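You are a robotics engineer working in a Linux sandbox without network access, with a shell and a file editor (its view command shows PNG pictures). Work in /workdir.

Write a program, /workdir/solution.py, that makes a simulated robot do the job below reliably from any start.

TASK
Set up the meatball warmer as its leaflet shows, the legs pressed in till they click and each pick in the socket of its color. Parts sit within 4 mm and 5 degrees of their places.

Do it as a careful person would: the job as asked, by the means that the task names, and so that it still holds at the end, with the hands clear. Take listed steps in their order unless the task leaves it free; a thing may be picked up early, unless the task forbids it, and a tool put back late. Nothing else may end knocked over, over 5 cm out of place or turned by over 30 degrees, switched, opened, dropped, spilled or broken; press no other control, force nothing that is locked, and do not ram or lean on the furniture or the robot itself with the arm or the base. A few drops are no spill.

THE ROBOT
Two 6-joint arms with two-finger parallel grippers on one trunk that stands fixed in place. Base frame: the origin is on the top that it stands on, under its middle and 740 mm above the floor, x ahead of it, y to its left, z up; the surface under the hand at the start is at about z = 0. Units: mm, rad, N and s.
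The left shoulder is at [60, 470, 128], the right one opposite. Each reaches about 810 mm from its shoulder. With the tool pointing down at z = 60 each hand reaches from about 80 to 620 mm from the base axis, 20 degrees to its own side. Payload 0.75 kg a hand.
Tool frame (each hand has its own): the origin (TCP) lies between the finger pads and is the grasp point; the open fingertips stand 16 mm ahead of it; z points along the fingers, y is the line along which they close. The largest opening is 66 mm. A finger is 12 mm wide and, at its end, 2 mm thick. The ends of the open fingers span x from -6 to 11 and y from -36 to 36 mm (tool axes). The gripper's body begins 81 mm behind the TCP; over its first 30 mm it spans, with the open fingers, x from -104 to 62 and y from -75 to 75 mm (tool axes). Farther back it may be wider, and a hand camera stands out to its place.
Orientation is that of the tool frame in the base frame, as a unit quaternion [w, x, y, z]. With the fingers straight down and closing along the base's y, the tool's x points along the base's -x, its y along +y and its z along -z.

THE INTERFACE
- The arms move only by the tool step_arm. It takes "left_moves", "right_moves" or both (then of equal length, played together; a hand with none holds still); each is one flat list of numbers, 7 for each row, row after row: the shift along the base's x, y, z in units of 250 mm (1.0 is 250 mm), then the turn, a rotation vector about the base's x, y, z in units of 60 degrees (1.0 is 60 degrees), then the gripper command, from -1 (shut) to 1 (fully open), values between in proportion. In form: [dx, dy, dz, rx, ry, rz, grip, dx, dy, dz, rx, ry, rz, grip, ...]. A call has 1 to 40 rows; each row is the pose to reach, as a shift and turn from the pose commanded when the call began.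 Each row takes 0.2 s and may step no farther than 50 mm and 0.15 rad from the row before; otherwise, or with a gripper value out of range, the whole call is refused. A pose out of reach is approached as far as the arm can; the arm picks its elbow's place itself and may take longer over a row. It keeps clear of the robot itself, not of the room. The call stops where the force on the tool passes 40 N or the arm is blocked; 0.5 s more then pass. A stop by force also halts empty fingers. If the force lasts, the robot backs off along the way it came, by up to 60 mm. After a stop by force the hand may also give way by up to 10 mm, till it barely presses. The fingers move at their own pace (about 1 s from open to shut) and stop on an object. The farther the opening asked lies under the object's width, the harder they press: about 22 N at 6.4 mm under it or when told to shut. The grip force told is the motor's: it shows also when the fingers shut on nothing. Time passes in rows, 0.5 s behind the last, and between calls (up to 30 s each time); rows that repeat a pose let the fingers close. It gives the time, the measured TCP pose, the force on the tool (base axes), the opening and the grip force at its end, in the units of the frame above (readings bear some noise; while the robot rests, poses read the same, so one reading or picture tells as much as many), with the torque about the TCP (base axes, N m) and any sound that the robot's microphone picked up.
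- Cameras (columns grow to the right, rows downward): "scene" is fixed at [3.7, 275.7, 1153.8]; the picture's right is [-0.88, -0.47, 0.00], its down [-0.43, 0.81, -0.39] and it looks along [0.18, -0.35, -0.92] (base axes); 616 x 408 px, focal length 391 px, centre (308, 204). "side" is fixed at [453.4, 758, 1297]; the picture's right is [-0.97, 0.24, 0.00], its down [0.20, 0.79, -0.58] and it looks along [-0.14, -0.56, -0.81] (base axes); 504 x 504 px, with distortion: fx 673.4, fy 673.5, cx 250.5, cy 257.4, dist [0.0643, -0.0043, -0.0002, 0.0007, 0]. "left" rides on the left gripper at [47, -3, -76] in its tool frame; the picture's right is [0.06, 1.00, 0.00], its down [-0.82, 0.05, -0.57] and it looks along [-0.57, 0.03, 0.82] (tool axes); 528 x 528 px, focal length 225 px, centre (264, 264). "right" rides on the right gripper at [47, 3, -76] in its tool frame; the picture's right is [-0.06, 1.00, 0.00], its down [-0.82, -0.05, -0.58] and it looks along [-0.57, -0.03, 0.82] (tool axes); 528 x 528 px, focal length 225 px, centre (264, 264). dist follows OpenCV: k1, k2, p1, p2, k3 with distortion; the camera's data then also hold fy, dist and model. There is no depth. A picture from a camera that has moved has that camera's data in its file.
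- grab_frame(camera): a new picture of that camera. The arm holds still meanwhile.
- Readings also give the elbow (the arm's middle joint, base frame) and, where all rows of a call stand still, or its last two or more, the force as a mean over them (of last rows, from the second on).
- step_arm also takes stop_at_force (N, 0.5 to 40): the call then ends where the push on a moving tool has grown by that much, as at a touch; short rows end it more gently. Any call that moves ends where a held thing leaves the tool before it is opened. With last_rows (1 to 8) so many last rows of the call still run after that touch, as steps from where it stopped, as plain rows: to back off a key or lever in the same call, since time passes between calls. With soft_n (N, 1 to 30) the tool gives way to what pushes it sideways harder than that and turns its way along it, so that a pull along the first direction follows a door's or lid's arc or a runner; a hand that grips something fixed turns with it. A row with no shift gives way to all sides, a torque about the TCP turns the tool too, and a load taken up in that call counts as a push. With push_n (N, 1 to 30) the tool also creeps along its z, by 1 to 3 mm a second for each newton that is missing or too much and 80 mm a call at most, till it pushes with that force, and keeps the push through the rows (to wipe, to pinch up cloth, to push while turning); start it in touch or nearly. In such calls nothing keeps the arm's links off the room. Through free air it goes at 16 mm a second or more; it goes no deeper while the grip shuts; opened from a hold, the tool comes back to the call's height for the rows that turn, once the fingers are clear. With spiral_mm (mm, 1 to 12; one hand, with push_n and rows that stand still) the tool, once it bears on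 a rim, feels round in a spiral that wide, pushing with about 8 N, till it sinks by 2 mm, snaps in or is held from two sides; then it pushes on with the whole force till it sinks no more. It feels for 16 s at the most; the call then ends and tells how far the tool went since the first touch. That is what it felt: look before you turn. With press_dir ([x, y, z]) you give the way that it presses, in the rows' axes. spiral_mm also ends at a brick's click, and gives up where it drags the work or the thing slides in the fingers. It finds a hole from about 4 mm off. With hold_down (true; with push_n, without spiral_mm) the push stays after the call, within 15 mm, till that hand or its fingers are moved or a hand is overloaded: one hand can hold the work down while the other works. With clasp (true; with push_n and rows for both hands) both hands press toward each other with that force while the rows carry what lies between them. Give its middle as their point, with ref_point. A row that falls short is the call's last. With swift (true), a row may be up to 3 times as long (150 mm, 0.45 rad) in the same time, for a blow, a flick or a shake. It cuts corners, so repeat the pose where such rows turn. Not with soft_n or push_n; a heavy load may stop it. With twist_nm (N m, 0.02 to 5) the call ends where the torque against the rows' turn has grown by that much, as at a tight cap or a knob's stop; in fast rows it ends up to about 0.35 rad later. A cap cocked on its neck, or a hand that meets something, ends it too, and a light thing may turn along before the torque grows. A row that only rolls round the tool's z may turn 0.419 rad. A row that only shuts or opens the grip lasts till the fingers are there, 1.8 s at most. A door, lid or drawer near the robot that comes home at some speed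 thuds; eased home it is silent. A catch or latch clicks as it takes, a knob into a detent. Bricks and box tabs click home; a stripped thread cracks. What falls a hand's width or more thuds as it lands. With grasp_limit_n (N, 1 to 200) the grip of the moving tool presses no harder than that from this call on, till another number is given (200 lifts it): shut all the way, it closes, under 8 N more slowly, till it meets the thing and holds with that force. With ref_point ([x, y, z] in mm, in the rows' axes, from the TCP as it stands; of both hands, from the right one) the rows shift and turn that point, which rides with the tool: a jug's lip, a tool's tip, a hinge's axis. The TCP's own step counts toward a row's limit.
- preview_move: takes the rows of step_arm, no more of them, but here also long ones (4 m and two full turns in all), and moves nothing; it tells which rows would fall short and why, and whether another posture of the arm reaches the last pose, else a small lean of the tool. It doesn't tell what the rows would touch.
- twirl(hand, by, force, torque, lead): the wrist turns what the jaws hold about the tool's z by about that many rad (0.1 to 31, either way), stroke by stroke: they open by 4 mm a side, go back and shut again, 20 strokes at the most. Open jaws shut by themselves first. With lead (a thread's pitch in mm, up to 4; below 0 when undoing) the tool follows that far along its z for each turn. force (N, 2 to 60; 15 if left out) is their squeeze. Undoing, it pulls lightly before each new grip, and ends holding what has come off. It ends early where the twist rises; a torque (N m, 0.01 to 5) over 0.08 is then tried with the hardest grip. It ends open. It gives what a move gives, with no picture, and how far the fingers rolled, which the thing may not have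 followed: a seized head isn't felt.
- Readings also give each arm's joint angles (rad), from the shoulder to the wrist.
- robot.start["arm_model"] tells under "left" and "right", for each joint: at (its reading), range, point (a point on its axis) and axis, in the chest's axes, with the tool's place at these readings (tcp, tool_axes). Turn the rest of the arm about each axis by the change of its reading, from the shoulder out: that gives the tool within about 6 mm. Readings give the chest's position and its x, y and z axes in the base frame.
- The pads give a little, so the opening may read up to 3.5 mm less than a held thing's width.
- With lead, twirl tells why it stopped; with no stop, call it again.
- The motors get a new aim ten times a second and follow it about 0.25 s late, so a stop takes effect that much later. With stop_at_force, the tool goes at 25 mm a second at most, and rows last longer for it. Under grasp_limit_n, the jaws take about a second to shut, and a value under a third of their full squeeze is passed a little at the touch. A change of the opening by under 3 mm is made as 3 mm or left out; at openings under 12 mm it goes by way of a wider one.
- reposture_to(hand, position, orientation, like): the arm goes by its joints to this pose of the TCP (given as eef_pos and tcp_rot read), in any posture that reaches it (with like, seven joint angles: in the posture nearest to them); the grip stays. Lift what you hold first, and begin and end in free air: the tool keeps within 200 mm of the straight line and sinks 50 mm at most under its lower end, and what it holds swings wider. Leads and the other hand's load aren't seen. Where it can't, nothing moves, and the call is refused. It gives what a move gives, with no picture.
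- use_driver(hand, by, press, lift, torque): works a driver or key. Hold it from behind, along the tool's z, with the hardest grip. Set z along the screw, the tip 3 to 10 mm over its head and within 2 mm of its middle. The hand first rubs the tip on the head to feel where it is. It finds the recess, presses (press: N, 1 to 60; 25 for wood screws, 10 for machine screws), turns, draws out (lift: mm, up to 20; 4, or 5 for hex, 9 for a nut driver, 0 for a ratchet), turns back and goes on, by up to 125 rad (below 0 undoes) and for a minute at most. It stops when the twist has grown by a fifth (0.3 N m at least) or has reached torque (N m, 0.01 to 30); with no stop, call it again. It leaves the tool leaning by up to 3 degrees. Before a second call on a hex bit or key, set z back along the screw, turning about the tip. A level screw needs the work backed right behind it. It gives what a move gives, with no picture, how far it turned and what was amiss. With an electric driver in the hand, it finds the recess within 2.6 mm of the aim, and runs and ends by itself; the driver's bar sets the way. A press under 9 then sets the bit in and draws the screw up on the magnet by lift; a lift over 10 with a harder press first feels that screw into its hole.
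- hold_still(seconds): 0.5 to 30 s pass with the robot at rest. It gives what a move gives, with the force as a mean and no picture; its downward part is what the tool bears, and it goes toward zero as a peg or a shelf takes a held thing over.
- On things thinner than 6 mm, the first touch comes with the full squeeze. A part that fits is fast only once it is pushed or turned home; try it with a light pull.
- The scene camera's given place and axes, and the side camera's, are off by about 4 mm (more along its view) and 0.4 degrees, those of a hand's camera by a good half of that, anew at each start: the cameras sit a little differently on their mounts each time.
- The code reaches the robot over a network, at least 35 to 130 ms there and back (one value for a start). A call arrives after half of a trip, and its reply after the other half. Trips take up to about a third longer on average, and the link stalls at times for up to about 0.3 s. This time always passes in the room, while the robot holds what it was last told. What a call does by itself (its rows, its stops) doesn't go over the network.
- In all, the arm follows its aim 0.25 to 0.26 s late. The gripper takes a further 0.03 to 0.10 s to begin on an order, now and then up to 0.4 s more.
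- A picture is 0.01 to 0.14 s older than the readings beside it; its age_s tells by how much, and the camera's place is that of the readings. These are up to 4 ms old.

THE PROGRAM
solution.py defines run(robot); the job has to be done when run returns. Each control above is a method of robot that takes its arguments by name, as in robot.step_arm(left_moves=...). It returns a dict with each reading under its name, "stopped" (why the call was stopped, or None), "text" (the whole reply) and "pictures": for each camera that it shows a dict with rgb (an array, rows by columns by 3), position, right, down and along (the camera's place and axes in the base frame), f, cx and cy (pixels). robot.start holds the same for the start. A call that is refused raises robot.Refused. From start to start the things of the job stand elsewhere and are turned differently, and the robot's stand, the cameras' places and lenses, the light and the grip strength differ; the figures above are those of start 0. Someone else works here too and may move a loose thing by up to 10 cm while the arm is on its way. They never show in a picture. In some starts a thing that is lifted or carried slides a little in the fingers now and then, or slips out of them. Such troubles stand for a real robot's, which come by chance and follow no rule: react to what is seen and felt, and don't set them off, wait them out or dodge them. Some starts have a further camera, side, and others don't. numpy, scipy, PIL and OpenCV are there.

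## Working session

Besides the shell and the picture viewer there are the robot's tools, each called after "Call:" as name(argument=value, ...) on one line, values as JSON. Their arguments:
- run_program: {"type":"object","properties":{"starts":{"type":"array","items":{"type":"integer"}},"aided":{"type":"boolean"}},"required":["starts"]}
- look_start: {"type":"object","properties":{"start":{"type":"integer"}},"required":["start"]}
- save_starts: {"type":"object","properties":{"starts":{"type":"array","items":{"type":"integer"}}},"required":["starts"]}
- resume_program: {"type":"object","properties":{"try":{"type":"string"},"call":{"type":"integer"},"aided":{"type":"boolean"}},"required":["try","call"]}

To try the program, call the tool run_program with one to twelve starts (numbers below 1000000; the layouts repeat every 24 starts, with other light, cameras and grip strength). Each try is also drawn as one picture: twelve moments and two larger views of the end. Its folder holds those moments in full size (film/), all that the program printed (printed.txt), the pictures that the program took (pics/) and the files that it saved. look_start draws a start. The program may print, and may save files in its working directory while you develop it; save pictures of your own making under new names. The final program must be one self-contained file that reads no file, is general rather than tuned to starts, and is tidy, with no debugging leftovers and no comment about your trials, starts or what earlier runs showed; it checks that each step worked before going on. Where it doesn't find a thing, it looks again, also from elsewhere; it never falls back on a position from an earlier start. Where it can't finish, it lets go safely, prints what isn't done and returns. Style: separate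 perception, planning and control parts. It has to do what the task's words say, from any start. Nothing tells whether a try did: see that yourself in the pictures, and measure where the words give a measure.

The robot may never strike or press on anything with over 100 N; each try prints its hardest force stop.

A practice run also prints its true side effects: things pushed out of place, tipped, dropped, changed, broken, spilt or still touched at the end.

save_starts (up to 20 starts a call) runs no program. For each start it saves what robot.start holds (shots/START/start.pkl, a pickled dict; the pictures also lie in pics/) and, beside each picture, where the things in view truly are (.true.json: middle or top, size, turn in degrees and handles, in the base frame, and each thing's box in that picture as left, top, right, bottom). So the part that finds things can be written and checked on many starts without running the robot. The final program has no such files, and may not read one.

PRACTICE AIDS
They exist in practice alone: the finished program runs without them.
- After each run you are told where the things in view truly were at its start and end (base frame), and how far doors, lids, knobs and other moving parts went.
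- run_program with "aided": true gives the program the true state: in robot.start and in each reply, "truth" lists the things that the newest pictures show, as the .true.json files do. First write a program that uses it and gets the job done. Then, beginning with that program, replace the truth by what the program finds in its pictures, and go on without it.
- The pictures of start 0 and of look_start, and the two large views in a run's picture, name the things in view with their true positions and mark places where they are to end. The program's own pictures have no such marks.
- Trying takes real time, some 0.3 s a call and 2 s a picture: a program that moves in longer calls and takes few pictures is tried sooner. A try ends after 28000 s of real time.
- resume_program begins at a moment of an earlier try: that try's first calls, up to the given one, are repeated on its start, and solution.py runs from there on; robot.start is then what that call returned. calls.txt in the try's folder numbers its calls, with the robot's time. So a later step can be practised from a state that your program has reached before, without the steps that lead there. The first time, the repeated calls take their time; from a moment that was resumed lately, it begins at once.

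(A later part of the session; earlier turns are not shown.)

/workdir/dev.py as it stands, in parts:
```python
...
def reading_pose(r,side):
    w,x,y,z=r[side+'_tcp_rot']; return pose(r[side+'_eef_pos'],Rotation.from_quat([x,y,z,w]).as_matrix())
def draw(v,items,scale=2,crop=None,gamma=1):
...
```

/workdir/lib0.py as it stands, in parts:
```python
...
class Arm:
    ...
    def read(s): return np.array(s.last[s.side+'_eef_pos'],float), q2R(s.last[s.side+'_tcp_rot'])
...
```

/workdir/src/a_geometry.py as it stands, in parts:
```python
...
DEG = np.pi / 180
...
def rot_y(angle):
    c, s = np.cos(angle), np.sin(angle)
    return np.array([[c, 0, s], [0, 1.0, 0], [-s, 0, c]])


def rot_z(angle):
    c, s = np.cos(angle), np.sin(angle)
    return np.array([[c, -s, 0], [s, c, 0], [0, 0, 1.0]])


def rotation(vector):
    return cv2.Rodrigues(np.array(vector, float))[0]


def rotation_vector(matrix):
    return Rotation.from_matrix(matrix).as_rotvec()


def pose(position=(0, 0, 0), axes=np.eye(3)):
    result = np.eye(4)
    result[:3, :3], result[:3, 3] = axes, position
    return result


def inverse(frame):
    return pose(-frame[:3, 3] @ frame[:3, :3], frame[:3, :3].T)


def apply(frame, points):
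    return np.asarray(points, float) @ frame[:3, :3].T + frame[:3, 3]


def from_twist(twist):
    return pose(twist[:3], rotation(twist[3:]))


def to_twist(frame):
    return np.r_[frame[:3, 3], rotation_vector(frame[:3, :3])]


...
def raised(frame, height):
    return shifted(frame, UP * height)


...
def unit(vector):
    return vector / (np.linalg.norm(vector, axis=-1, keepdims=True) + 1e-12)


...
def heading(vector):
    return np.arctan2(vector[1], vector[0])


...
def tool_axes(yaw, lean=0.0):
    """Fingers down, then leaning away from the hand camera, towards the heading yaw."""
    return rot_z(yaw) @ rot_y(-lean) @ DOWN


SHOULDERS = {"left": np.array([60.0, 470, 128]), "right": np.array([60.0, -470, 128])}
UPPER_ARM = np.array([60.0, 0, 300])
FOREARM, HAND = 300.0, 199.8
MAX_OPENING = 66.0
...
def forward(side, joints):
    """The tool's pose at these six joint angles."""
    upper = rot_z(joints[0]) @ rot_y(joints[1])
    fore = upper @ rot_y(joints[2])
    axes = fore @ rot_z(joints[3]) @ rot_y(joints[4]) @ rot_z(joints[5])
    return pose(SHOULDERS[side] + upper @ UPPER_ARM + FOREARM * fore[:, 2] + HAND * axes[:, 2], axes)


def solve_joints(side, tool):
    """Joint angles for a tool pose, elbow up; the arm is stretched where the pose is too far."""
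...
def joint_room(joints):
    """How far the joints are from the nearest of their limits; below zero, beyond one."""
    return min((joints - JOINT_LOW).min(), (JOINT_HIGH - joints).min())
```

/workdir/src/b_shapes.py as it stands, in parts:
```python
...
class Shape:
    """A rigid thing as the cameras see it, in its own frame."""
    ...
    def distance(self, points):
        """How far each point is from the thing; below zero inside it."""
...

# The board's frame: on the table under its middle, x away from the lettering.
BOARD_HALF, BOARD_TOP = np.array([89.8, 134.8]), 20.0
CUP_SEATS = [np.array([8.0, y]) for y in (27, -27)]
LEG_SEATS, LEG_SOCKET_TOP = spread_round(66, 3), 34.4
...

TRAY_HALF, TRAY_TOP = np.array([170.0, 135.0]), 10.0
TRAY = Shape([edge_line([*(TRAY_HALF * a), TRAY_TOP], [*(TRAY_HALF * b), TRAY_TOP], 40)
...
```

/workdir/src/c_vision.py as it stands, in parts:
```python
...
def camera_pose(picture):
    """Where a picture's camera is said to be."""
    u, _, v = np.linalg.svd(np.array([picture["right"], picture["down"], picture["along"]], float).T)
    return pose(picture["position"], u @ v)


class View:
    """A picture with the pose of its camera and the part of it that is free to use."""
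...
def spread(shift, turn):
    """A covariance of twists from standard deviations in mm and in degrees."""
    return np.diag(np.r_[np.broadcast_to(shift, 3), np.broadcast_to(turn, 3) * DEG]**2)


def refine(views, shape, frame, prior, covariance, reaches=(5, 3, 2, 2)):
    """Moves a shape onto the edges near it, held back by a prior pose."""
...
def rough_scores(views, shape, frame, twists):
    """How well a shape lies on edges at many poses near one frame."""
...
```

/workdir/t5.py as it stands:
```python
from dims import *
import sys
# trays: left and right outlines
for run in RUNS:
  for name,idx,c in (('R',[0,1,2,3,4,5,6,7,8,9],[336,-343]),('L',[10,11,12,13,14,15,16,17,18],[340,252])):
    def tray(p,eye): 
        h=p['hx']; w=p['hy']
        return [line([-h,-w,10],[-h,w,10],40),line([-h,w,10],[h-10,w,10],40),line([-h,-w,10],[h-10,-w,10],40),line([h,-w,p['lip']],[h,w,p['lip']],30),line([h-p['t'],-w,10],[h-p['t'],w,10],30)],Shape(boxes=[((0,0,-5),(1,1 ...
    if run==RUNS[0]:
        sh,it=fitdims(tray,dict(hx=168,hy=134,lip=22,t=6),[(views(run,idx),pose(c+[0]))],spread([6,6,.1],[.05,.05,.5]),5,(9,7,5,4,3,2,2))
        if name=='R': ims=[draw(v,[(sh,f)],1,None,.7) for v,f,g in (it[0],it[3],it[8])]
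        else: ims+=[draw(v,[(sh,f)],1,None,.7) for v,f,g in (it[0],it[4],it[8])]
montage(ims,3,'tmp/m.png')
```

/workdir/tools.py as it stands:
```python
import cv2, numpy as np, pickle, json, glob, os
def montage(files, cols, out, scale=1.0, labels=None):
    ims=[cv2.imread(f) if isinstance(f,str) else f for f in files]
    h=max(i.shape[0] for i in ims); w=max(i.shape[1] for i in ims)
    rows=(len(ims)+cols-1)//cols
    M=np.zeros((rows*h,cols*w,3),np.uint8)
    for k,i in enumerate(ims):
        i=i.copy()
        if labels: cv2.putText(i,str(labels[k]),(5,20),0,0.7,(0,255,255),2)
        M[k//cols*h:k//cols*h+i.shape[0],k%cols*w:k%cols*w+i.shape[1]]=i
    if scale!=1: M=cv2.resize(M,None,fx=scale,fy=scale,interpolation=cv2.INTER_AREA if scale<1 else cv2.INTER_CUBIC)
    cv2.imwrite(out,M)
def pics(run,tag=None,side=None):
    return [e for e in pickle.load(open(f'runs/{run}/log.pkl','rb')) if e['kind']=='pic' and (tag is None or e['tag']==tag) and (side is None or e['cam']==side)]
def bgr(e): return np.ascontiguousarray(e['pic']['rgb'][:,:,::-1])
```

View /workdir/tmp/m.png

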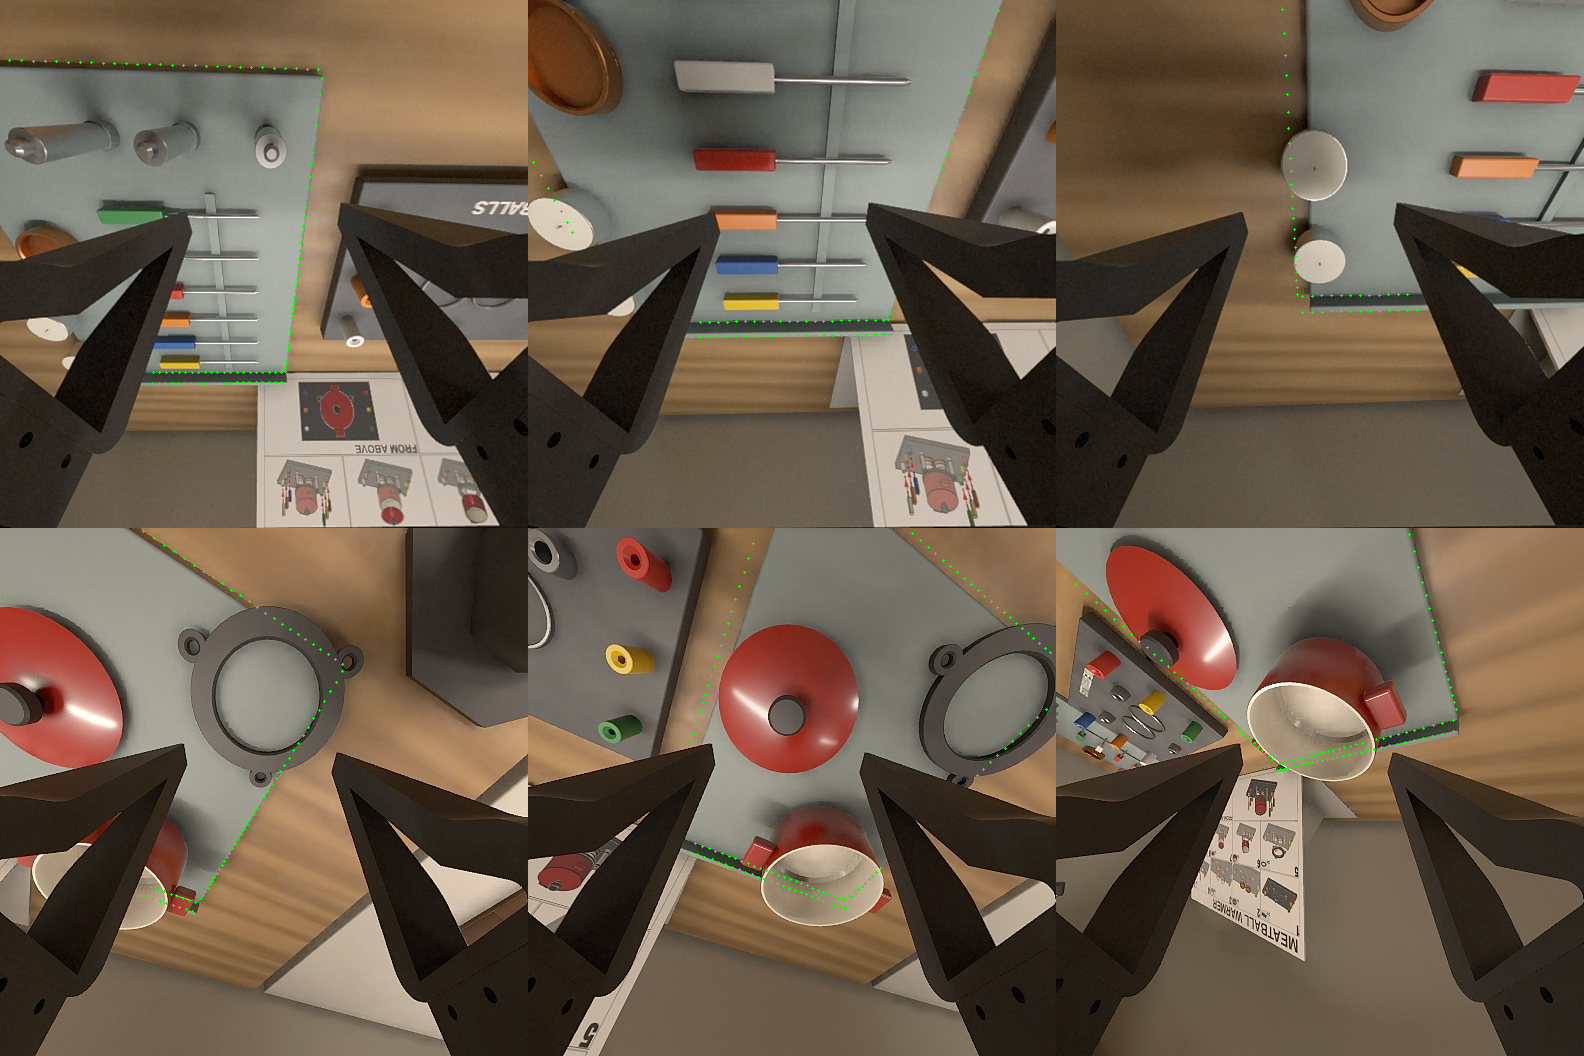

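```bash
cd /workdir; sed -i "s/\[336,-343\]/[347,-352]/; s/\[340,252\]/[347,250]/; s/hx=168,hy=134,lip=22,t=6/hx=165,hy=129,lip=22,t=5/; s/(9,7,5,4,3,2,2)/(6,5,4,3,2,2)/; s/spread(\[6,6,.1\]/spread([2,2,.1]/" t5.py; python3 t5.py
```

```text
{'hx': (161.93, 0.29), 'hy': (128.69, 0.1), 'lip': (23.39, 0.34), 't': (1.33, 0.55)} [0.87 0.88 0.84 0.74 0.68 0.87 0.67 0.72 0.56 0.51]
  pose [ 343.93 -351.22   -0.09] [ 0.01 -0.06 -0.17]
{'hx': (165.02, 0.23), 'hy': (128.68, 0.11), 'lip': (21.19, 0.4), 't': (6.32, 0.43)} [0.55 0.5  0.43 0.51 0.37 0.77 0.67 0.47 0.42]
  pose [348.65 248.63  -0.05] [-0.03 -0.04  0.01]
```

```bash
cd /workdir; cat plot.py; cat > t6.py <<'E'
from dev import *
for run in ('006_start1','006_start8'):
    L=pickle.load(open(f'runs/{run}/log.pkl','rb')); on=False; k=0
    for e in L:
        if e['kind']=='mark':
            on=e['tag']=='sweep'
            if on: A=[]
            else:
                A=np.array(A); k+=1
                c=(A[:,0]-A[0,0])/DEG; m=(A[:,1]-A[:,0])/DEG
                print(run,k,'q',A[0,0]); 
                for j in range(6): print(j,' '.join('%5.2f'%x for x in m[5:,j]))
        elif on and e['kind']=='move': A.append([solve_joints(e['side'],pose(e['cp'],e['cR'])),solve_joints(e['side'],reading_pose(e['r'],e['side']))])
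E
python3 t6.py
```

```text
import cv2,numpy as np
def plot(series,w=320,h=220,title=''):
    im=np.full((h,w,3),255,np.uint8); A=np.vstack([np.c_[x,y] for x,y in series]); lo,hi=A.min(0),A.max(0); hi=hi+(hi==lo)
    f=lambda P:(np.c_[(P[:,0]-lo[0])/(hi[0]-lo[0])*(w-50)+40,h-15-(P[:,1]-lo[1])/(hi[1]-lo[1])*(h-35)]).astype(np.int32)
    cols=[(255,0,0),(0,0,255),(0,150,0),(0,150,200),(150,0,150),(0,0,0)]
    if lo[1]<0<hi[1]: cv2.polylines(im,[f(np.array([[lo[0],0],[hi[0],0]]))],False,(200,200,200))
    for k,(x,y) in enumerate(series):
        P=f(np.c_[x,y]); cv2.polylines(im,[P],False,cols[k%6],1,cv2.LINE_AA)
        for p in P: cv2.circle(im,tuple(int(a) for a in p),1,cols[k%6],-1)
    for t,p in ((f'{hi[1]:.1f}',(0,25)),(f'{lo[1]:.1f}',(0,h-15)),(f'{lo[0]:.1f}',(40,h-2)),(f'{hi[0]:.1f}',(w-40,h-2)),(title,(60,12))): cv2.putText(im,t,p,0,.4,(0,0,0))
    return im
006_start1 1 q [ 1.03  0.63  1.02 -0.    1.49  0.51]
0 -0.05 -0.07 -0.04  0.25  0.34  0.23  0.10  0.21  0.12  0.15  0.28  0.14  0.06  0.19  0.12  0.10 -0.20 -0.07 -0.24  0.04 -0.23 -0.05 -0.20 -0.18 -0.17 -0.16
1 -0.30 -0.26 -0.12  0.19  0.48  0.80  1.09  1.37  1.43  1.54  1.54  1.57  1.60  1.55  1.50  1.52  1.09  0.77  0.44  0.15 -0.13 -0.35 -0.40 -0.42 -0.49 -0.47
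2  1.24  1.23  1.03  0.75  0.48  0.82  0.54  0.56  0.60  0.39  0.48  0.40  0.33  0.37  0.50  0.42  1.00  1.32  1.34  1.45  1.54  1.40  1.57  1.68  1.80  1.75
3 -0.34 -0.22 -0.22 -0.17 -0.12 -0.08 -0.04  0.09  0.14  0.27 -0.08  0.14  0.04 -0.06  0.09  0.09 -0.12 -0.43 -0.17 -0.39 -0.03 -0.33 -0.23 -0.12 -0.12 -0.12
4 -0.66 -0.60 -0.38 -0.34 -0.14 -0.74 -0.53 -0.36 -0.41 -0.17 -0.30 -0.20 -0.12 -0.24 -0.37 -0.30 -0.83 -1.11 -0.69 -0.71 -0.79 -0.73 -0.90 -1.04 -1.09 -1.06
5  0.05  0.00  0.04  0.35  0.45  0.36  0.25  0.26  0.20  0.24  0.33  0.21  0.17  0.24  0.20  0.15 -0.16 -0.04 -0.28 -0.01 -0.22 -0.15 -0.22 -0.24 -0.23 -0.23
006_start1 2 q [ 0.38 -0.02  2.25  1.23  0.94 -2.  ]
0 -0.25 -0.42 -0.41 -0.07  0.09 -0.05 -0.35 -0.15 -0.14 -0.15 -0.14 -0.21 -0.05 -0.14 -0.37 -0.38 -0.42 -0.41 -0.41 -0.44 -0.52 -0.60 -0.35 -0.47 -0.46 -0.45
1  0.08  0.38  0.39  0.58  0.96  1.04  1.32  1.27  1.08  1.00  1.04  1.03  0.90  1.12  1.22  1.19  0.94  0.54  0.34 -0.01 -0.10  0.13 -0.07 -0.06 -0.07 -0.06
2  0.66  0.39  0.36  0.13 -0.16 -0.24 -0.45 -0.41 -0.31 -0.28 -0.12 -0.21 -0.25 -0.33 -0.46 -0.43 -0.19  0.22  0.43  0.53  0.60  0.63  0.75  0.80  0.76  0.73
3  0.35  0.07  0.06 -0.14  0.35  0.22  0.30  0.11  0.22  0.07  0.31  0.47  0.15  0.32  0.05  0.03 -0.37 -0.49 -0.05 -0.20 -0.16 -0.08 -0.06  0.20  0.17  0.16
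4  0.42  0.85  0.85  0.74  0.73  0.93  1.21  0.96  0.91  0.67  0.97  1.01  0.78  1.02  1.26  1.22  0.89  0.46  0.42  0.49  0.44  0.73  0.51  0.41  0.42  0.42
5 -0.48 -0.32 -0.29  0.34  0.16 -0.17 -0.05 -0.11  0.02  0.22 -0.10 -0.23  0.16 -0.39 -0.01  0.07  0.11  0.27 -0.19 -0.22 -0.07 -0.47 -0.39 -0.43 -0.37 -0.33
006_start1 3 q [-1.03  0.63  1.02  0.    1.49 -0.51]
0 -0.32 -0.26 -0.22  0.01  0.00 -0.09 -0.09  0.03 -0.06 -0.04 -0.10 -0.15  0.02 -0.05 -0.02 -0.05 -0.24 -0.31 -0.30 -0.35 -0.32 -0.17 -0.35 -0.36 -0.35 -0.34
1 -0.51 -0.38 -0.29 -0.08  0.29  0.62  0.88  1.23  1.53  1.59  1.17  1.33  1.46  1.67  1.43  1.41  1.11  0.75  0.41  0.19 -0.17 -0.41 -0.49 -0.33 -0.32 -0.30
2  1.34  1.13  0.95  0.83  0.45  0.15  0.96  0.56  0.19  0.16  0.81  0.76  0.26 -0.01  0.26  0.25  0.54  0.88  0.92  1.04  1.39  1.26  1.05  0.96  0.94  0.93
3  0.34  0.24  0.16  0.44  0.41  0.70  0.75  0.31  0.60  0.48  0.77  0.65  0.46  0.68  0.74  0.74  0.44  0.22  0.41  0.27  0.30  0.00  0.19  0.39  0.39  0.40
4 -0.94 -0.52 -0.35 -0.47 -0.13  0.15 -0.52 -0.08  0.30  0.17 -0.58 -0.47  0.04  0.32  0.02  0.04 -0.24 -0.60 -0.27 -0.47 -0.76 -0.68 -0.53 -0.28 -0.27 -0.28
5 -0.57 -0.51 -0.46 -0.23 -0.22 -0.31 -0.31 -0.23 -0.21 -0.15 -0.10 -0.22 -0.25 -0.06  0.01 -0.02 -0.21 -0.29 -0.34 -0.41 -0.52 -0.38 -0.49 -0.53 -0.52 -0.52
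006_start8 1 q [ 1.03  0.63  1.02 -0.    1.49  0.51]
0 -0.12 -0.21 -0.21  0.08  0.02  0.13  0.12  0.18  0.09  0.14  0.20  0.24  0.13  0.12  0.07  0.06 -0.16 -0.14 -0.21 -0.21 -0.20 -0.28 -0.11 -0.20 -0.15 -0.15
1 -0.53 -0.49 -0.41 -0.13  0.13  0.53  0.73  1.04  1.33  1.11  1.44  1.67  1.07  1.05  1.22  1.28  0.90  0.63  0.32 -0.05 -0.31 -0.33 -0.62 -0.48 -0.42 -0.40
2  1.62  1.75  1.60  1.32  1.10  0.65  0.76  0.82  0.58  1.08  0.55  0.24  0.97  1.06  0.90  0.74  1.14  1.33  1.30  1.51  1.73  1.27  1.60  1.66  1.52  1.48
3 -0.19  0.01  0.01  0.23  0.35 -0.01  0.29  0.09  0.38  0.36  0.24  0.22  0.29  0.28  0.34  0.26  0.11 -0.03 -0.00 -0.06 -0.19  0.07 -0.14 -0.04 -0.04 -0.04
4 -0.98 -0.82 -0.74 -0.69 -0.57 -0.21 -0.55 -0.61 -0.37 -0.68 -0.11  0.10 -0.63 -0.74 -0.55 -0.37 -0.52 -0.72 -0.50 -0.73 -0.97 -0.53 -0.95 -0.72 -0.64 -0.63
5 -0.14 -0.28 -0.27  0.03 -0.02  0.03  0.01  0.24  0.14  0.23  0.33  0.40  0.33  0.25  0.23  0.23 -0.02 -0.01 -0.13 -0.16 -0.28 -0.42 -0.14 -0.15 -0.00  0.00
006_start8 2 q [ 0.38 -0.02  2.25  1.23  0.94 -2.  ]
0 -0.59 -0.54 -0.57 -0.26 -0.03 -0.17 -0.18 -0.21 -0.39 -0.23 -0.42 -0.14 -0.24 -0.06 -0.09 -0.11 -0.38 -0.51 -0.48 -0.49 -0.38 -0.56 -0.37 -0.27 -0.31 -0.31
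1 -0.12 -0.03  0.04  0.33  0.59  0.90  1.06  1.06  1.23  1.18  1.14  0.95  1.08  0.91  0.88  0.87  0.57  0.31 -0.03 -0.04 -0.16  0.01 -0.13 -0.20 -0.11 -0.08
2  0.71  0.72  0.64  0.27  0.05 -0.25 -0.14 -0.36 -0.30 -0.60 -0.36 -0.43 -0.30 -0.36 -0.32 -0.28  0.04  0.23  0.49  0.45  0.60  0.41  0.67  0.73  0.69  0.64
3 -0.19 -0.10 -0.08 -0.37  0.03 -0.20 -0.03 -0.28  0.07 -0.40 -0.06 -0.27 -0.07 -0.07 -0.16 -0.14 -0.42 -0.85 -0.33 -0.57 -0.43 -0.71 -0.49 -0.51 -0.34 -0.35
4  0.81  0.65  0.78  1.05  0.80  1.15  0.99  1.03  1.30  1.36  1.48  1.17  1.27  1.05  1.02  1.02  0.69  0.71  0.81  0.86  0.61  0.95  0.55  0.36  0.54  0.55
5 -0.24 -0.09 -0.08  0.53  0.22  0.50  0.04  0.24 -0.01  0.69  0.21  0.63  0.31  0.58  0.50  0.47  0.15  0.48  0.28  0.24  0.48  0.22  0.28  0.31  0.29  0.33
006_start8 3 q [-1.03  0.63  1.02  0.    1.49 -0.51]
0 -0.16 -0.29 -0.28  0.02 -0.03 -0.11 -0.06 -0.10 -0.13  0.02 -0.20 -0.17 -0.04 -0.13 -0.08 -0.09 -0.17 -0.18 -0.07 -0.29 -0.36 -0.14 -0.19 -0.26 -0.30 -0.29
1 -0.39 -0.38 -0.36  0.04  0.22  0.51  0.82  1.04  1.17  1.31  1.14  1.42  1.44  1.36  1.42  1.41  1.10  0.74  0.54  0.27 -0.16 -0.30 -0.68 -0.29 -0.29 -0.28
2  1.36  1.31  1.26  0.80  0.70  0.45  0.56  0.52  0.76  0.57  0.79  0.40  0.25  0.24  0.19  0.20  0.64  0.93  1.03  1.06  1.56  1.42  1.81  1.03  1.03  1.01
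3 -0.05  0.32  0.32  0.62  0.41  0.70  0.50  0.79  0.67  0.56  0.77  0.66  0.55  0.77  0.82  0.82  0.44  0.22  0.00  0.19  0.46  0.33  0.19  0.24  0.40  0.40
4 -0.66 -0.62 -0.60 -0.23 -0.31 -0.05 -0.30 -0.35 -0.48 -0.21 -0.36 -0.03 -0.00 -0.03  0.17  0.18 -0.32 -0.48 -0.60 -0.48 -0.94 -0.79 -1.12 -0.38 -0.39 -0.38
5 -0.27 -0.45 -0.43 -0.12 -0.14 -0.22 -0.15 -0.19 -0.07  0.12 -0.06 -0.02  0.05  0.08  0.16  0.15  0.08 -0.06 -0.06 -0.34 -0.58 -0.04 -0.11 -0.21 -0.26 -0.25
```

```bash
cd /workdir; cat > t6.py <<'E'
from dev import *
for run in ('006_start1','006_start8','005_start0'):
  for side in ('left','right'):
    E=pics(run,None,side)
    given=from_twist(np.mean([to_twist(inverse(reading_pose(e['r'],side))@camera_pose(e['pic'])) for e in E],0))
    sg=np.array([-1,1,1,-1,1,-1]) if side=='left' else 1
    A=[];B=[];C=[]
    for e in E:
        a=camera_pose(e['pic'])@inverse(given); b=reading_pose(e['r'],side); c=forward(side,np.array(e['r'][side+'_joint angles'])[[0,1,3,4,5,6]]*sg)
        u=np.r_[1,1,1,DEG,DEG,DEG]
        A.append(to_twist(inverse(a)@b)/u); B.append(to_twist(inverse(a)@c)/u); C.append(to_twist(inverse(b)@c)/u)
    print(run,side,'pic-pose',np.std(A,0),'pic-joint',np.std(B,0),np.mean(B,0),'pose-joint',np.std(C,0))
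E
python3 t6.py
```

```text
006_start1 left pic-pose [0.32 0.31 0.17 0.04 0.05 0.08] pic-joint [0.35 0.48 0.45 0.08 0.07 0.1 ] [-0.2  -0.08  0.18  0.02  0.02  0.03] pose-joint [0.28 0.36 0.34 0.08 0.07 0.06]
006_start1 right pic-pose [0.93 0.36 0.23 0.08 0.05 0.06] pic-joint [0.81 0.27 0.32 0.08 0.06 0.08] [-0.27 -0.    0.08 -0.02  0.06 -0.04] pose-joint [0.34 0.36 0.34 0.04 0.05 0.04]
006_start8 left pic-pose [0.19 0.49 0.28 0.04 0.06 0.05] pic-joint [0.39 0.55 0.46 0.06 0.06 0.04] [-0.14 -0.18  0.2  -0.03  0.06  0.04] pose-joint [0.29 0.19 0.33 0.07 0.08 0.05]
006_start8 right pic-pose [0.35 0.7  0.41 0.05 0.07 0.09] pic-joint [0.31 0.61 0.38 0.05 0.06 0.06] [-0.23  0.    0.17  0.01  0.06 -0.04] pose-joint [0.25 0.29 0.27 0.06 0.05 0.06]
005_start0 left pic-pose [0.52 0.2  0.24 0.05 0.06 0.05] pic-joint [0.62 0.35 0.43 0.05 0.07 0.07] [-0.07 -0.18  0.28  0.    0.04  0.06] pose-joint [0.36 0.42 0.37 0.05 0.06 0.07]
005_start0 right pic-pose [0.47 0.26 0.32 0.05 0.04 0.05] pic-joint [0.5  0.47 0.5  0.05 0.05 0.05] [-0.09  0.06  0.35  0.01  0.06 -0.06] pose-joint [0.33 0.43 0.39 0.06 0.06 0.07]
```

```bash
cd /workdir; python3 - <<'E'
s=open('src/b_shapes.py').read()
s=s.replace('TRAY_HALF, TRAY_TOP = np.array([170.0, 135.0]), 10.0','TRAY_HALF, TRAY_TOP = np.array([164.0, 128.8]), 10.0')
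s=s.replace('''

# The board's frame:''','''

def hand_shape(opening):
    """Boxes round the fingers, the gripper's body, its camera and the wrist."""
    boxes = [((-25, -75, -105), (30, 75, -75)), ((30, -25, -100), (62, 25, -66)),
             ((-108, -25, -140), (-25, 25, -95)), ((-32, -32, -230), (32, 32, -105))]
    for front, back in ((0, 7), (7, 18), (18, 36), (36, 62), (62, 91)):
        low, high = max(-1.4 - 0.37 * back, -30), min(8.6 + 0.2 * back, 26)
        inside, outside = opening / 2, opening / 2 + min(1.5 + 0.45 * back, 24)
        boxes += [((low, inside, 16.2 - back), (high, outside, 16.2 - front)),
                  ((low, -outside, 16.2 - back), (high, -inside, 16.2 - front))]
    return Shape(boxes=boxes)


def hand_spheres(opening):
    """Spheres (x, y, z, radius) that fill the hand, its bulky end with room to spare."""
    spheres = [[x, y, -92, 24] for x in (-10, 15) for y in (-58, -25, 25, 58)]
    spheres += [[50, -10, -80, 24], [50, 10, -80, 24], [-84, 0, -122, 34], [-45, 0, -122, 34]]
    spheres += [[0, 0, z, 40] for z in (-140, -180, -215)]
    for back in (1, 3.5, 7, 11, 16, 23, 32, 43, 56, 72):
        radius = min(0.75 + 0.24 * back, 12)
        across = np.linspace(-1.6 - 0.37 * back + radius, 8.8 + 0.2 * back - radius, 3)
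        spheres += [[x, side * (opening / 2 + radius), 16.2 - back, radius] for x in across for side in (-1, 1)]
    return np.array(spheres)


# The board's frame:''')
open('src/b_shapes.py','w').write(s)
s=open('src/a_geometry.py').read()
s+='''

def forearm_frame(side, joints):
    """A frame at the elbow whose z runs along the forearm."""
    upper = rot_z(joints[0]) @ rot_y(joints[1])
    return pose(SHOULDERS[side] + upper @ UPPER_ARM, upper @ rot_y(joints[2]))


def straight(start, end):
    """A stroke: a pose for each share of the way, from 0 to 1."""
    turn = rotation_vector(end[:3, :3] @ start[:3, :3].T)
    return lambda share: pose(start[:3, 3] + share * (end[:3, 3] - start[:3, 3]),
                              rotation(share * turn) @ start[:3, :3])


def steps_between(a, b, shift, turn):
    """How many steps of this size it takes from one pose to another."""
    angle = np.arccos(np.clip((np.sum(a[:3, :3] * b[:3, :3]) - 1) / 2, -1, 1))
    return max(np.linalg.norm(a[:3, 3] - b[:3, 3]) / shift, angle / turn)


def waypoints(stroke, shift, turn):
    """Poses along a stroke that begin and end gently and lie no farther apart than given."""
    rough = [stroke(share) for share in np.linspace(0, 1, 7)]
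    count = int(np.ceil(9 * max(steps_between(a, b, shift, turn) for a, b in zip(rough, rough[1:])) - 1e-3))
    return [stroke(share**2 * (3 - 2 * share)) for share in np.linspace(0, 1, count + 1)[1:]]
'''
open('src/a_geometry.py','w').write(s)
E
cat > src/f_control.py <<'E'


# --------------------------------------------------------------------------------------------
# Control
# --------------------------------------------------------------------------------------------

class Trouble(Exception):
    """A step did not go as planned."""


def reading_pose(reading, side):
    w, x, y, z = reading[f"{side}_tcp_rot"]
    return pose(reading[f"{side}_eef_pos"], Rotation.from_quat([x, y, z, w]).as_matrix())


class Arm:
    """Moves one tool to true poses, in spite of the friction and the sag of its joints.

    Friction makes each joint trail its aim by a fixed slack, so the aim is put ahead by that much
    whenever a joint has to move. What remains is taken up by reckoning the aim anew from the readings.
    """
    SAG = np.array([0, 0.45, 0.45, 0, 0, 0]) * DEG
    LEAST_MOVE = 0.03 * DEG
    FAST, CARRYING, SLOW = (34, 0.12), (24, 0.09), (5, 0.03)

    def __init__(self, robot, side, calibration):
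        self.robot, self.side, self.calibration = robot, side, calibration
        self.reading = robot.start
        self.aim = self.joints + self.SAG
        self.opening = self.width

    @property
    def joints(self):
        return solve_joints(self.side, reading_pose(self.reading, self.side))

    @property
    def tool(self):
        return self.calibration.tool(self.side, self.joints)

    @property
    def width(self):
        return self.reading[f"{self.side}_width"]

    def slack(self, joints):
        reach = np.linalg.norm((forward(self.side, joints)[:3, 3] - SHOULDERS[self.side])[:2])
        return np.array([0.13, np.clip(0.0016 * reach, 0.3, 0.85), 0.4, 0.15, 0.18, 0.16]) * DEG

    def follow(self, strokes, pace, rest=0, touching=False, **options):
        """Runs along strokes; touching says that the tool may be held back at their end."""
        tools = [tool for stroke in strokes for tool in waypoints(stroke, *pace)]
        aims, moved, lead = self._aims(tools)
        self._play(aims + aims[-1:] * rest, **options)
        joints = self.joints
        if not touching:
            slack = self.slack(joints)
            self.aim = np.where(moved, joints + lead, np.clip(self.aim, joints - slack, joints + slack))

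    def settle(self, target, tolerance=0.5, point=(0, 0, 0), tries=5):
        """Corrects the pose until a point of the tool is this near its target."""
        for _ in range(tries):
            if steps_between(self.tool @ pose(point), target @ pose(point), tolerance, tolerance * 0.6 * DEG) < 1:
                return
            self.follow([straight(self.tool, target)], self.SLOW)

    def grip(self, opening, **options):
        self.opening = opening
        self._play([self.aim], **options)

    def can_follow(self, strokes):
        """Asks the robot whether it would reach every pose of these strokes."""
        tools = [tool for stroke in strokes for tool in waypoints(stroke, 80, 0.4)]
        aims = [self.calibration.joints(self.side, tool) for tool in tools[-40:]]
        try:
            return "short" not in self.robot.preview_move(**self._rows(aims))["text"] if aims else True
        except self.robot.Refused:
            return True

    def picture(self):
        return self.robot.grab_frame(camera=self.side)["pictures"][self.side]

    def _aims(self, tools):
        anchor = self.joints
        lead, moved, aims = self.aim - anchor, np.zeros(6, bool), [self.aim]
        for tool in tools:
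            goal = self.calibration.joints(self.side, tool)
            moves = np.abs(goal - anchor) > self.LEAST_MOVE
            lead = np.where(moves, np.sign(goal - anchor) * self.slack(goal), lead)
            anchor, moved = np.where(moves, goal, anchor), moved | moves
            steps = steps_between(self._commanded(aims[-1]), self._commanded(anchor + lead), 46, 0.14)
            aims += list(np.linspace(aims[-1], anchor + lead, int(steps) + 2)[1:])
        return aims[1:] or aims, moved, lead

    def _commanded(self, aim):
        return forward(self.side, aim - self.SAG)

    def _rows(self, aims):
        start, rows = self._commanded(self.aim), []
        for tool in map(self._commanded, aims):
            rows += [*(tool[:3, 3] - start[:3, 3]) / 250,
                     *rotation_vector(tool[:3, :3] @ start[:3, :3].T) / (60 * DEG),
                     np.clip(2 * self.opening / MAX_OPENING - 1, -1, 1)]
        return {f"{self.side}_moves": [float(value) for value in rows]}

    def _play(self, aims, **options):
        for batch in np.array_split(aims, (len(aims) + 39) // 40):
            self.reading = self.robot.step_arm(**self._rows(batch), **options)
            self.aim = batch[-1]
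            if self.reading["stopped"] or "out of reach" in self.reading["text"]:
                self.aim = self.joints + self.SAG
                raise Trouble(f"the {self.side} arm was stopped ({self.reading['stopped'] or 'out of reach'})")
E
cat > src/e_planning.py <<'E'


# --------------------------------------------------------------------------------------------
# Planning
# --------------------------------------------------------------------------------------------

OTHER_SIDE = {"left": "right", "right": "left"}
FOREARM_SHAPE = Shape(tubes=[(0, 0, 0, 40, -30, FOREARM)])
LINE_OF_SIGHT = unit(np.array([-0.09, 0, 1]))    # through the middle of a hand camera's free field
FAR = 40.0


def clearance(tools, spheres, obstacles):
    """For each tool pose, the gap between spheres that ride on the tool and the obstacles."""
    tools = np.array(tools)
    points = (spheres[:, :3] @ tools[:, :3, :3].transpose(0, 2, 1) + tools[:, None, :3, 3]).reshape(-1, 3)
    radii = np.tile(spheres[:, 3], len(tools))
    gaps = np.minimum(points[:, 2] - radii, FAR)
    for shape, frame in obstacles:
        near = np.linalg.norm(points - apply(frame, shape.centre), axis=1) < shape.radius + radii + gaps
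        if near.any():
            gaps[near] = np.minimum(gaps[near], shape.distance(apply(inverse(frame), points[near])) - radii[near])
    return gaps.reshape(len(tools), -1).min(1)


class Planner:
    """Chooses grasps, viewpoints and routes that the arms reach and that touch nothing."""
    TRAVEL_GAP = 14.0

    def __init__(self, scene, calibration, arms):
        self.scene, self.calibration, self.arms = scene, calibration, arms

    def obstacles(self, side, without=None):
        other = self.arms[OTHER_SIDE[side]]
        return self.scene.obstacles(without) + [(hand_shape(MAX_OPENING), other.tool),
                                                (FOREARM_SHAPE, forearm_frame(other.side, other.joints))]

    def room(self, side, tool):
        """How far a pose is from the limits of the joints, and from the mast, in rad."""
        wrist = tool[:3, 3] - HAND * tool[:3, 2]
        return min(joint_room(self.calibration.joints(side, tool)), (np.hypot(*wrist[:2]) - 200) / 200)

    def routes(self, side, start, end, spheres, obstacles):
        """Lists of strokes from one pose to another that stay clear, the lowest first."""
        end_gaps = clearance([start, end], spheres, obstacles)
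        least_room = min(0, self.room(side, start), self.room(side, end)) - 0.03
        floors = np.arange(min(start[2, 3], end[2, 3]), 340, 15)
        for sweep, floor in product((self._turning, self._turning_back, self._by_joints), floors):
            over_start, over_end = (raised(tool, max(0, floor - tool[2, 3])) for tool in (start, end))
            across = sweep(side, over_start, over_end)
            if across is None:
                continue
            strokes = [straight(start, over_start), across, straight(over_end, end)]
            tools = np.array([start] + [tool for stroke in strokes for tool in waypoints(stroke, 20, 0.15)])
            needed = np.min([gap - 1.5 + 0.2 * np.linalg.norm(tools[:, :3, 3] - tool[:3, 3], axis=1)
                             for gap, tool in zip(end_gaps, (start, end))], axis=0)
            if (all(self.room(side, tool) > least_room for tool in tools) and self._unbroken(side, tools)
                    and (clearance(tools, spheres, obstacles) > np.minimum(needed, self.TRAVEL_GAP)).all()):
                yield strokes

    def viewpoints(self, side, target, distance, obstacles, cost):
        """Tool poses that show a point to the hand camera, the cheapest first."""
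        radial = heading(target - SHOULDERS[side])
        offset = self.calibration.mounts[side][:3, 3] + distance * LINE_OF_SIGHT
        options = []
        for turn, lean in product(np.arange(-120, 121, 30) * DEG, np.arange(-30, 61, 15) * DEG):
            axes = tool_axes(radial + turn, lean)
            tool = pose(target - axes @ offset, axes)
            room = self.room(side, tool)
            if room > 0.05:
                options.append((cost(tool) + 0.15 * abs(turn) + max(0, 0.25 - room), tool))
        tools = [tool for _, tool in sorted(options, key=lambda option: option[0])]
        gaps = clearance(tools, hand_spheres(MAX_OPENING), obstacles) if tools else []
        return [tool for tool, gap in zip(tools, gaps) if gap > 20]

    def _unbroken(self, side, tools):
        joints = [self.calibration.joints(side, tool) for tool in tools]
        return len(tools) < 2 or np.abs(np.diff(joints, axis=0)).max() < 0.45

    @staticmethod
    def _turning(side, start, end, long_way=False):
        """Round the shoulder, with the tool turning about one axis."""
        shoulder = SHOULDERS[side]
        first, last = (np.array([heading(v), np.hypot(v[0], v[1]), v[2]])
                       for v in (start[:3, 3] - shoulder, end[:3, 3] - shoulder))
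        turn = rotation_vector(end[:3, :3] @ start[:3, :3].T)
        if long_way and np.linalg.norm(turn) < 1:
            return None
        turn = turn - 2 * np.pi * unit(turn) * long_way

        def stroke(share):
            bearing, radius, height = first + share * (last - first)
            return pose(shoulder + rot_z(bearing) @ [radius, 0, height], rotation(share * turn) @ start[:3, :3])
        return stroke

    def _turning_back(self, side, start, end):
        return self._turning(side, start, end, long_way=True)

    def _by_joints(self, side, start, end):
        first, last = (self.calibration.joints(side, tool) for tool in (start, end))
        return lambda share: self.calibration.tool(side, first + share * (last - first))
E
```

```text
(no output)
```

```bash
cd /workdir; cat > src/d_scene.py <<'E'


# --------------------------------------------------------------------------------------------
# Perception: what is where
# --------------------------------------------------------------------------------------------

BOARD_SOLID = Shape(tubes=BOARD.tubes + [(*seat, 24.4, 26.5, BOARD_TOP, 24.3) for seat in CUP_SEATS]
                    + [(*seat, 0, 9.3, BOARD_TOP, 23) for seat in LEG_SEATS],
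                    boxes=[((*-BOARD_HALF, 0), (*BOARD_HALF, BOARD_TOP))])
TRAY_SOLID = Shape(boxes=[((*-TRAY_HALF, 0), (*TRAY_HALF, TRAY_TOP)),
                          ((TRAY_HALF[0] - 6, -TRAY_HALF[1], 0), (*TRAY_HALF, 24))])
LEAFLET = Shape(boxes=[((200, -215, 0), (350, 215, 480))])     # in the board's frame
ROBOT_BODY = Shape(tubes=[(0, 0, 0, 60, 0, 900)] + [(x, y, 0, radius, 0, top) for x, y, _ in SHOULDERS.values()
                                                    for radius, top in ((92, 45), (65, 170))])
WALLS = Shape(boxes=[((-200, -900, 0), (900, -655, 900)), ((680, -900, 0), (900, 900, 900))])


def grid(*ranges):
    return np.array(list(product(*(np.arange(*limits) for limits in ranges))), float)


def find_board(view):
    """The board's rough pose, from a picture of the whole table."""
    outline = Shape(BOARD.lines[:4])
    centre = pose([330, 0, 0])
    places = grid((-120, 120, 6), (-220, 220, 6), (-12, 13, 3))
    twists = np.c_[places[:, :2], np.zeros((len(places), 3)), places[:, 2] * DEG]
    best = twists[np.argsort(-rough_scores([view], outline, centre, twists))[:12]]
    fits = [refine([view], BOARD, frame, frame, spread([8, 8, 0.1], [0.01, 0.01, 3]), (3, 2, 2))
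            for frame in (centre @ from_twist(twist) for twist in best)]
    return max(fits, key=lambda fit: fit.score)


class Scene:
    def __init__(self, calibration):
        self.calibration = calibration
        self.trays = []
        self.parts = []

    @property
    def board(self):
        return self.calibration.board()

    def obstacles(self, without=None):
        fixed = [(BOARD_SOLID, self.board), (LEAFLET, self.board), (ROBOT_BODY, pose()), (WALLS, pose())]
        return (fixed + [(TRAY_SOLID, tray) for tray in self.trays]
                + [(part.kind.shape, part.frame) for part in self.parts if part is not without])
E
cat > t7.py <<'E'
from dev import *
import time
ims=[]
for s in range(24):
    st=pickle.load(open(f'shots/{s}/start.pkl','rb')); v=View(st['pictures']['scene']); t=time.time(); f=find_board(v)
    T=json.load(open(f'shots/{s}/pics/000_scene.true.json'))['things']; L=[x['centre'][:2] for x in T if x['name']=='red pick']
    print(s,f.frame[:2,3],round(heading(f.frame[:,0])/DEG,1),round(f.score,2),'red pick rel',L and apply(inverse(f.frame),L[0]+[0])[:2],round(time.time()-t,1))
    ims.append(draw(v,[(BOARD,f.frame)],2,300))
montage(ims,6,'tmp/m.png')
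E
python3 t7.py
```

```text
0 [334.12 -54.59] -0.3 0.8 red pick rel [  21.5  -267.29] 0.8
1 [344.08 -50.7 ] 0.3 0.77 red pick rel [   8.53 -272.35] 0.5
2 [331.83 -48.52] 0.5 0.84 red pick rel [  19.92 -274.66] 0.5
3 [346.84 -55.04] -0.4 0.48 red pick rel [  -7.87 -263.03] 0.7
4 [329.88  -3.6 ] 0.0 0.83 red pick rel [  20.96 -268.41] 0.7
5 [340.45 -49.69] 0.1 0.79 red pick rel [  13.03 -273.33] 0.5
6 [324.24 -55.76] 0.5 0.87 red pick rel [  27.38 -266.5 ] 0.5
7 [340.12 -47.38] 0.4 0.75 red pick rel [  11.85 -275.71] 0.5
8 [316.82  -4.97] -0.4 0.78 red pick rel [  30.23 -280.82] 0.8
9 [337.89 -40.68] -0.1 0.81 red pick rel [  16.57 -281.29] 0.7
10 [332.54 -45.93] -0.2 0.87 red pick rel [  22.29 -277.  ] 0.7
11 [336.82 -46.28] -0.2 0.79 red pick rel [   2.92 -283.72] 0.6
12 [325.12 -45.43] -0.2 0.82 red pick rel [  24.04 -274.47] 0.8
13 [333.68 -44.49] -0.2 0.5 red pick rel [  21.49 -278.42] 0.9
14 [ 329.59 -104.4 ] 0.1 0.82 red pick rel [  17.71 -266.65] 0.8
15 [331.23 -47.05] 0.6 0.71 red pick rel [  20.   -275.17] 0.7
16 [338.85 -42.67] -0.1 0.79 red pick rel [  15.52 -279.31] 1.0
17 [336.25   6.49] 0.1 0.76 red pick rel [  17.38 -278.51] 0.8
18 [335.35 -52.42] -0.1 0.81 red pick rel [  19.16 -269.54] 0.8
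19 [337.75   2.36] 0.6 0.82 red pick rel [  13.38 -274.51] 0.8
20 [335.74 -59.09] 0.3 0.84 red pick rel [  16.99 -264.  ] 0.8
21 [329.72 -51.66] 0.2 0.85 red pick rel [  23.11 -270.44] 1.0
22 [340.   -55.12] 0.1 0.45 red pick rel [  13.44 -266.91] 0.7
23 [335.51 -51.07] 0.4 0.82 red pick rel [  16.61 -271.05] 0.8
```

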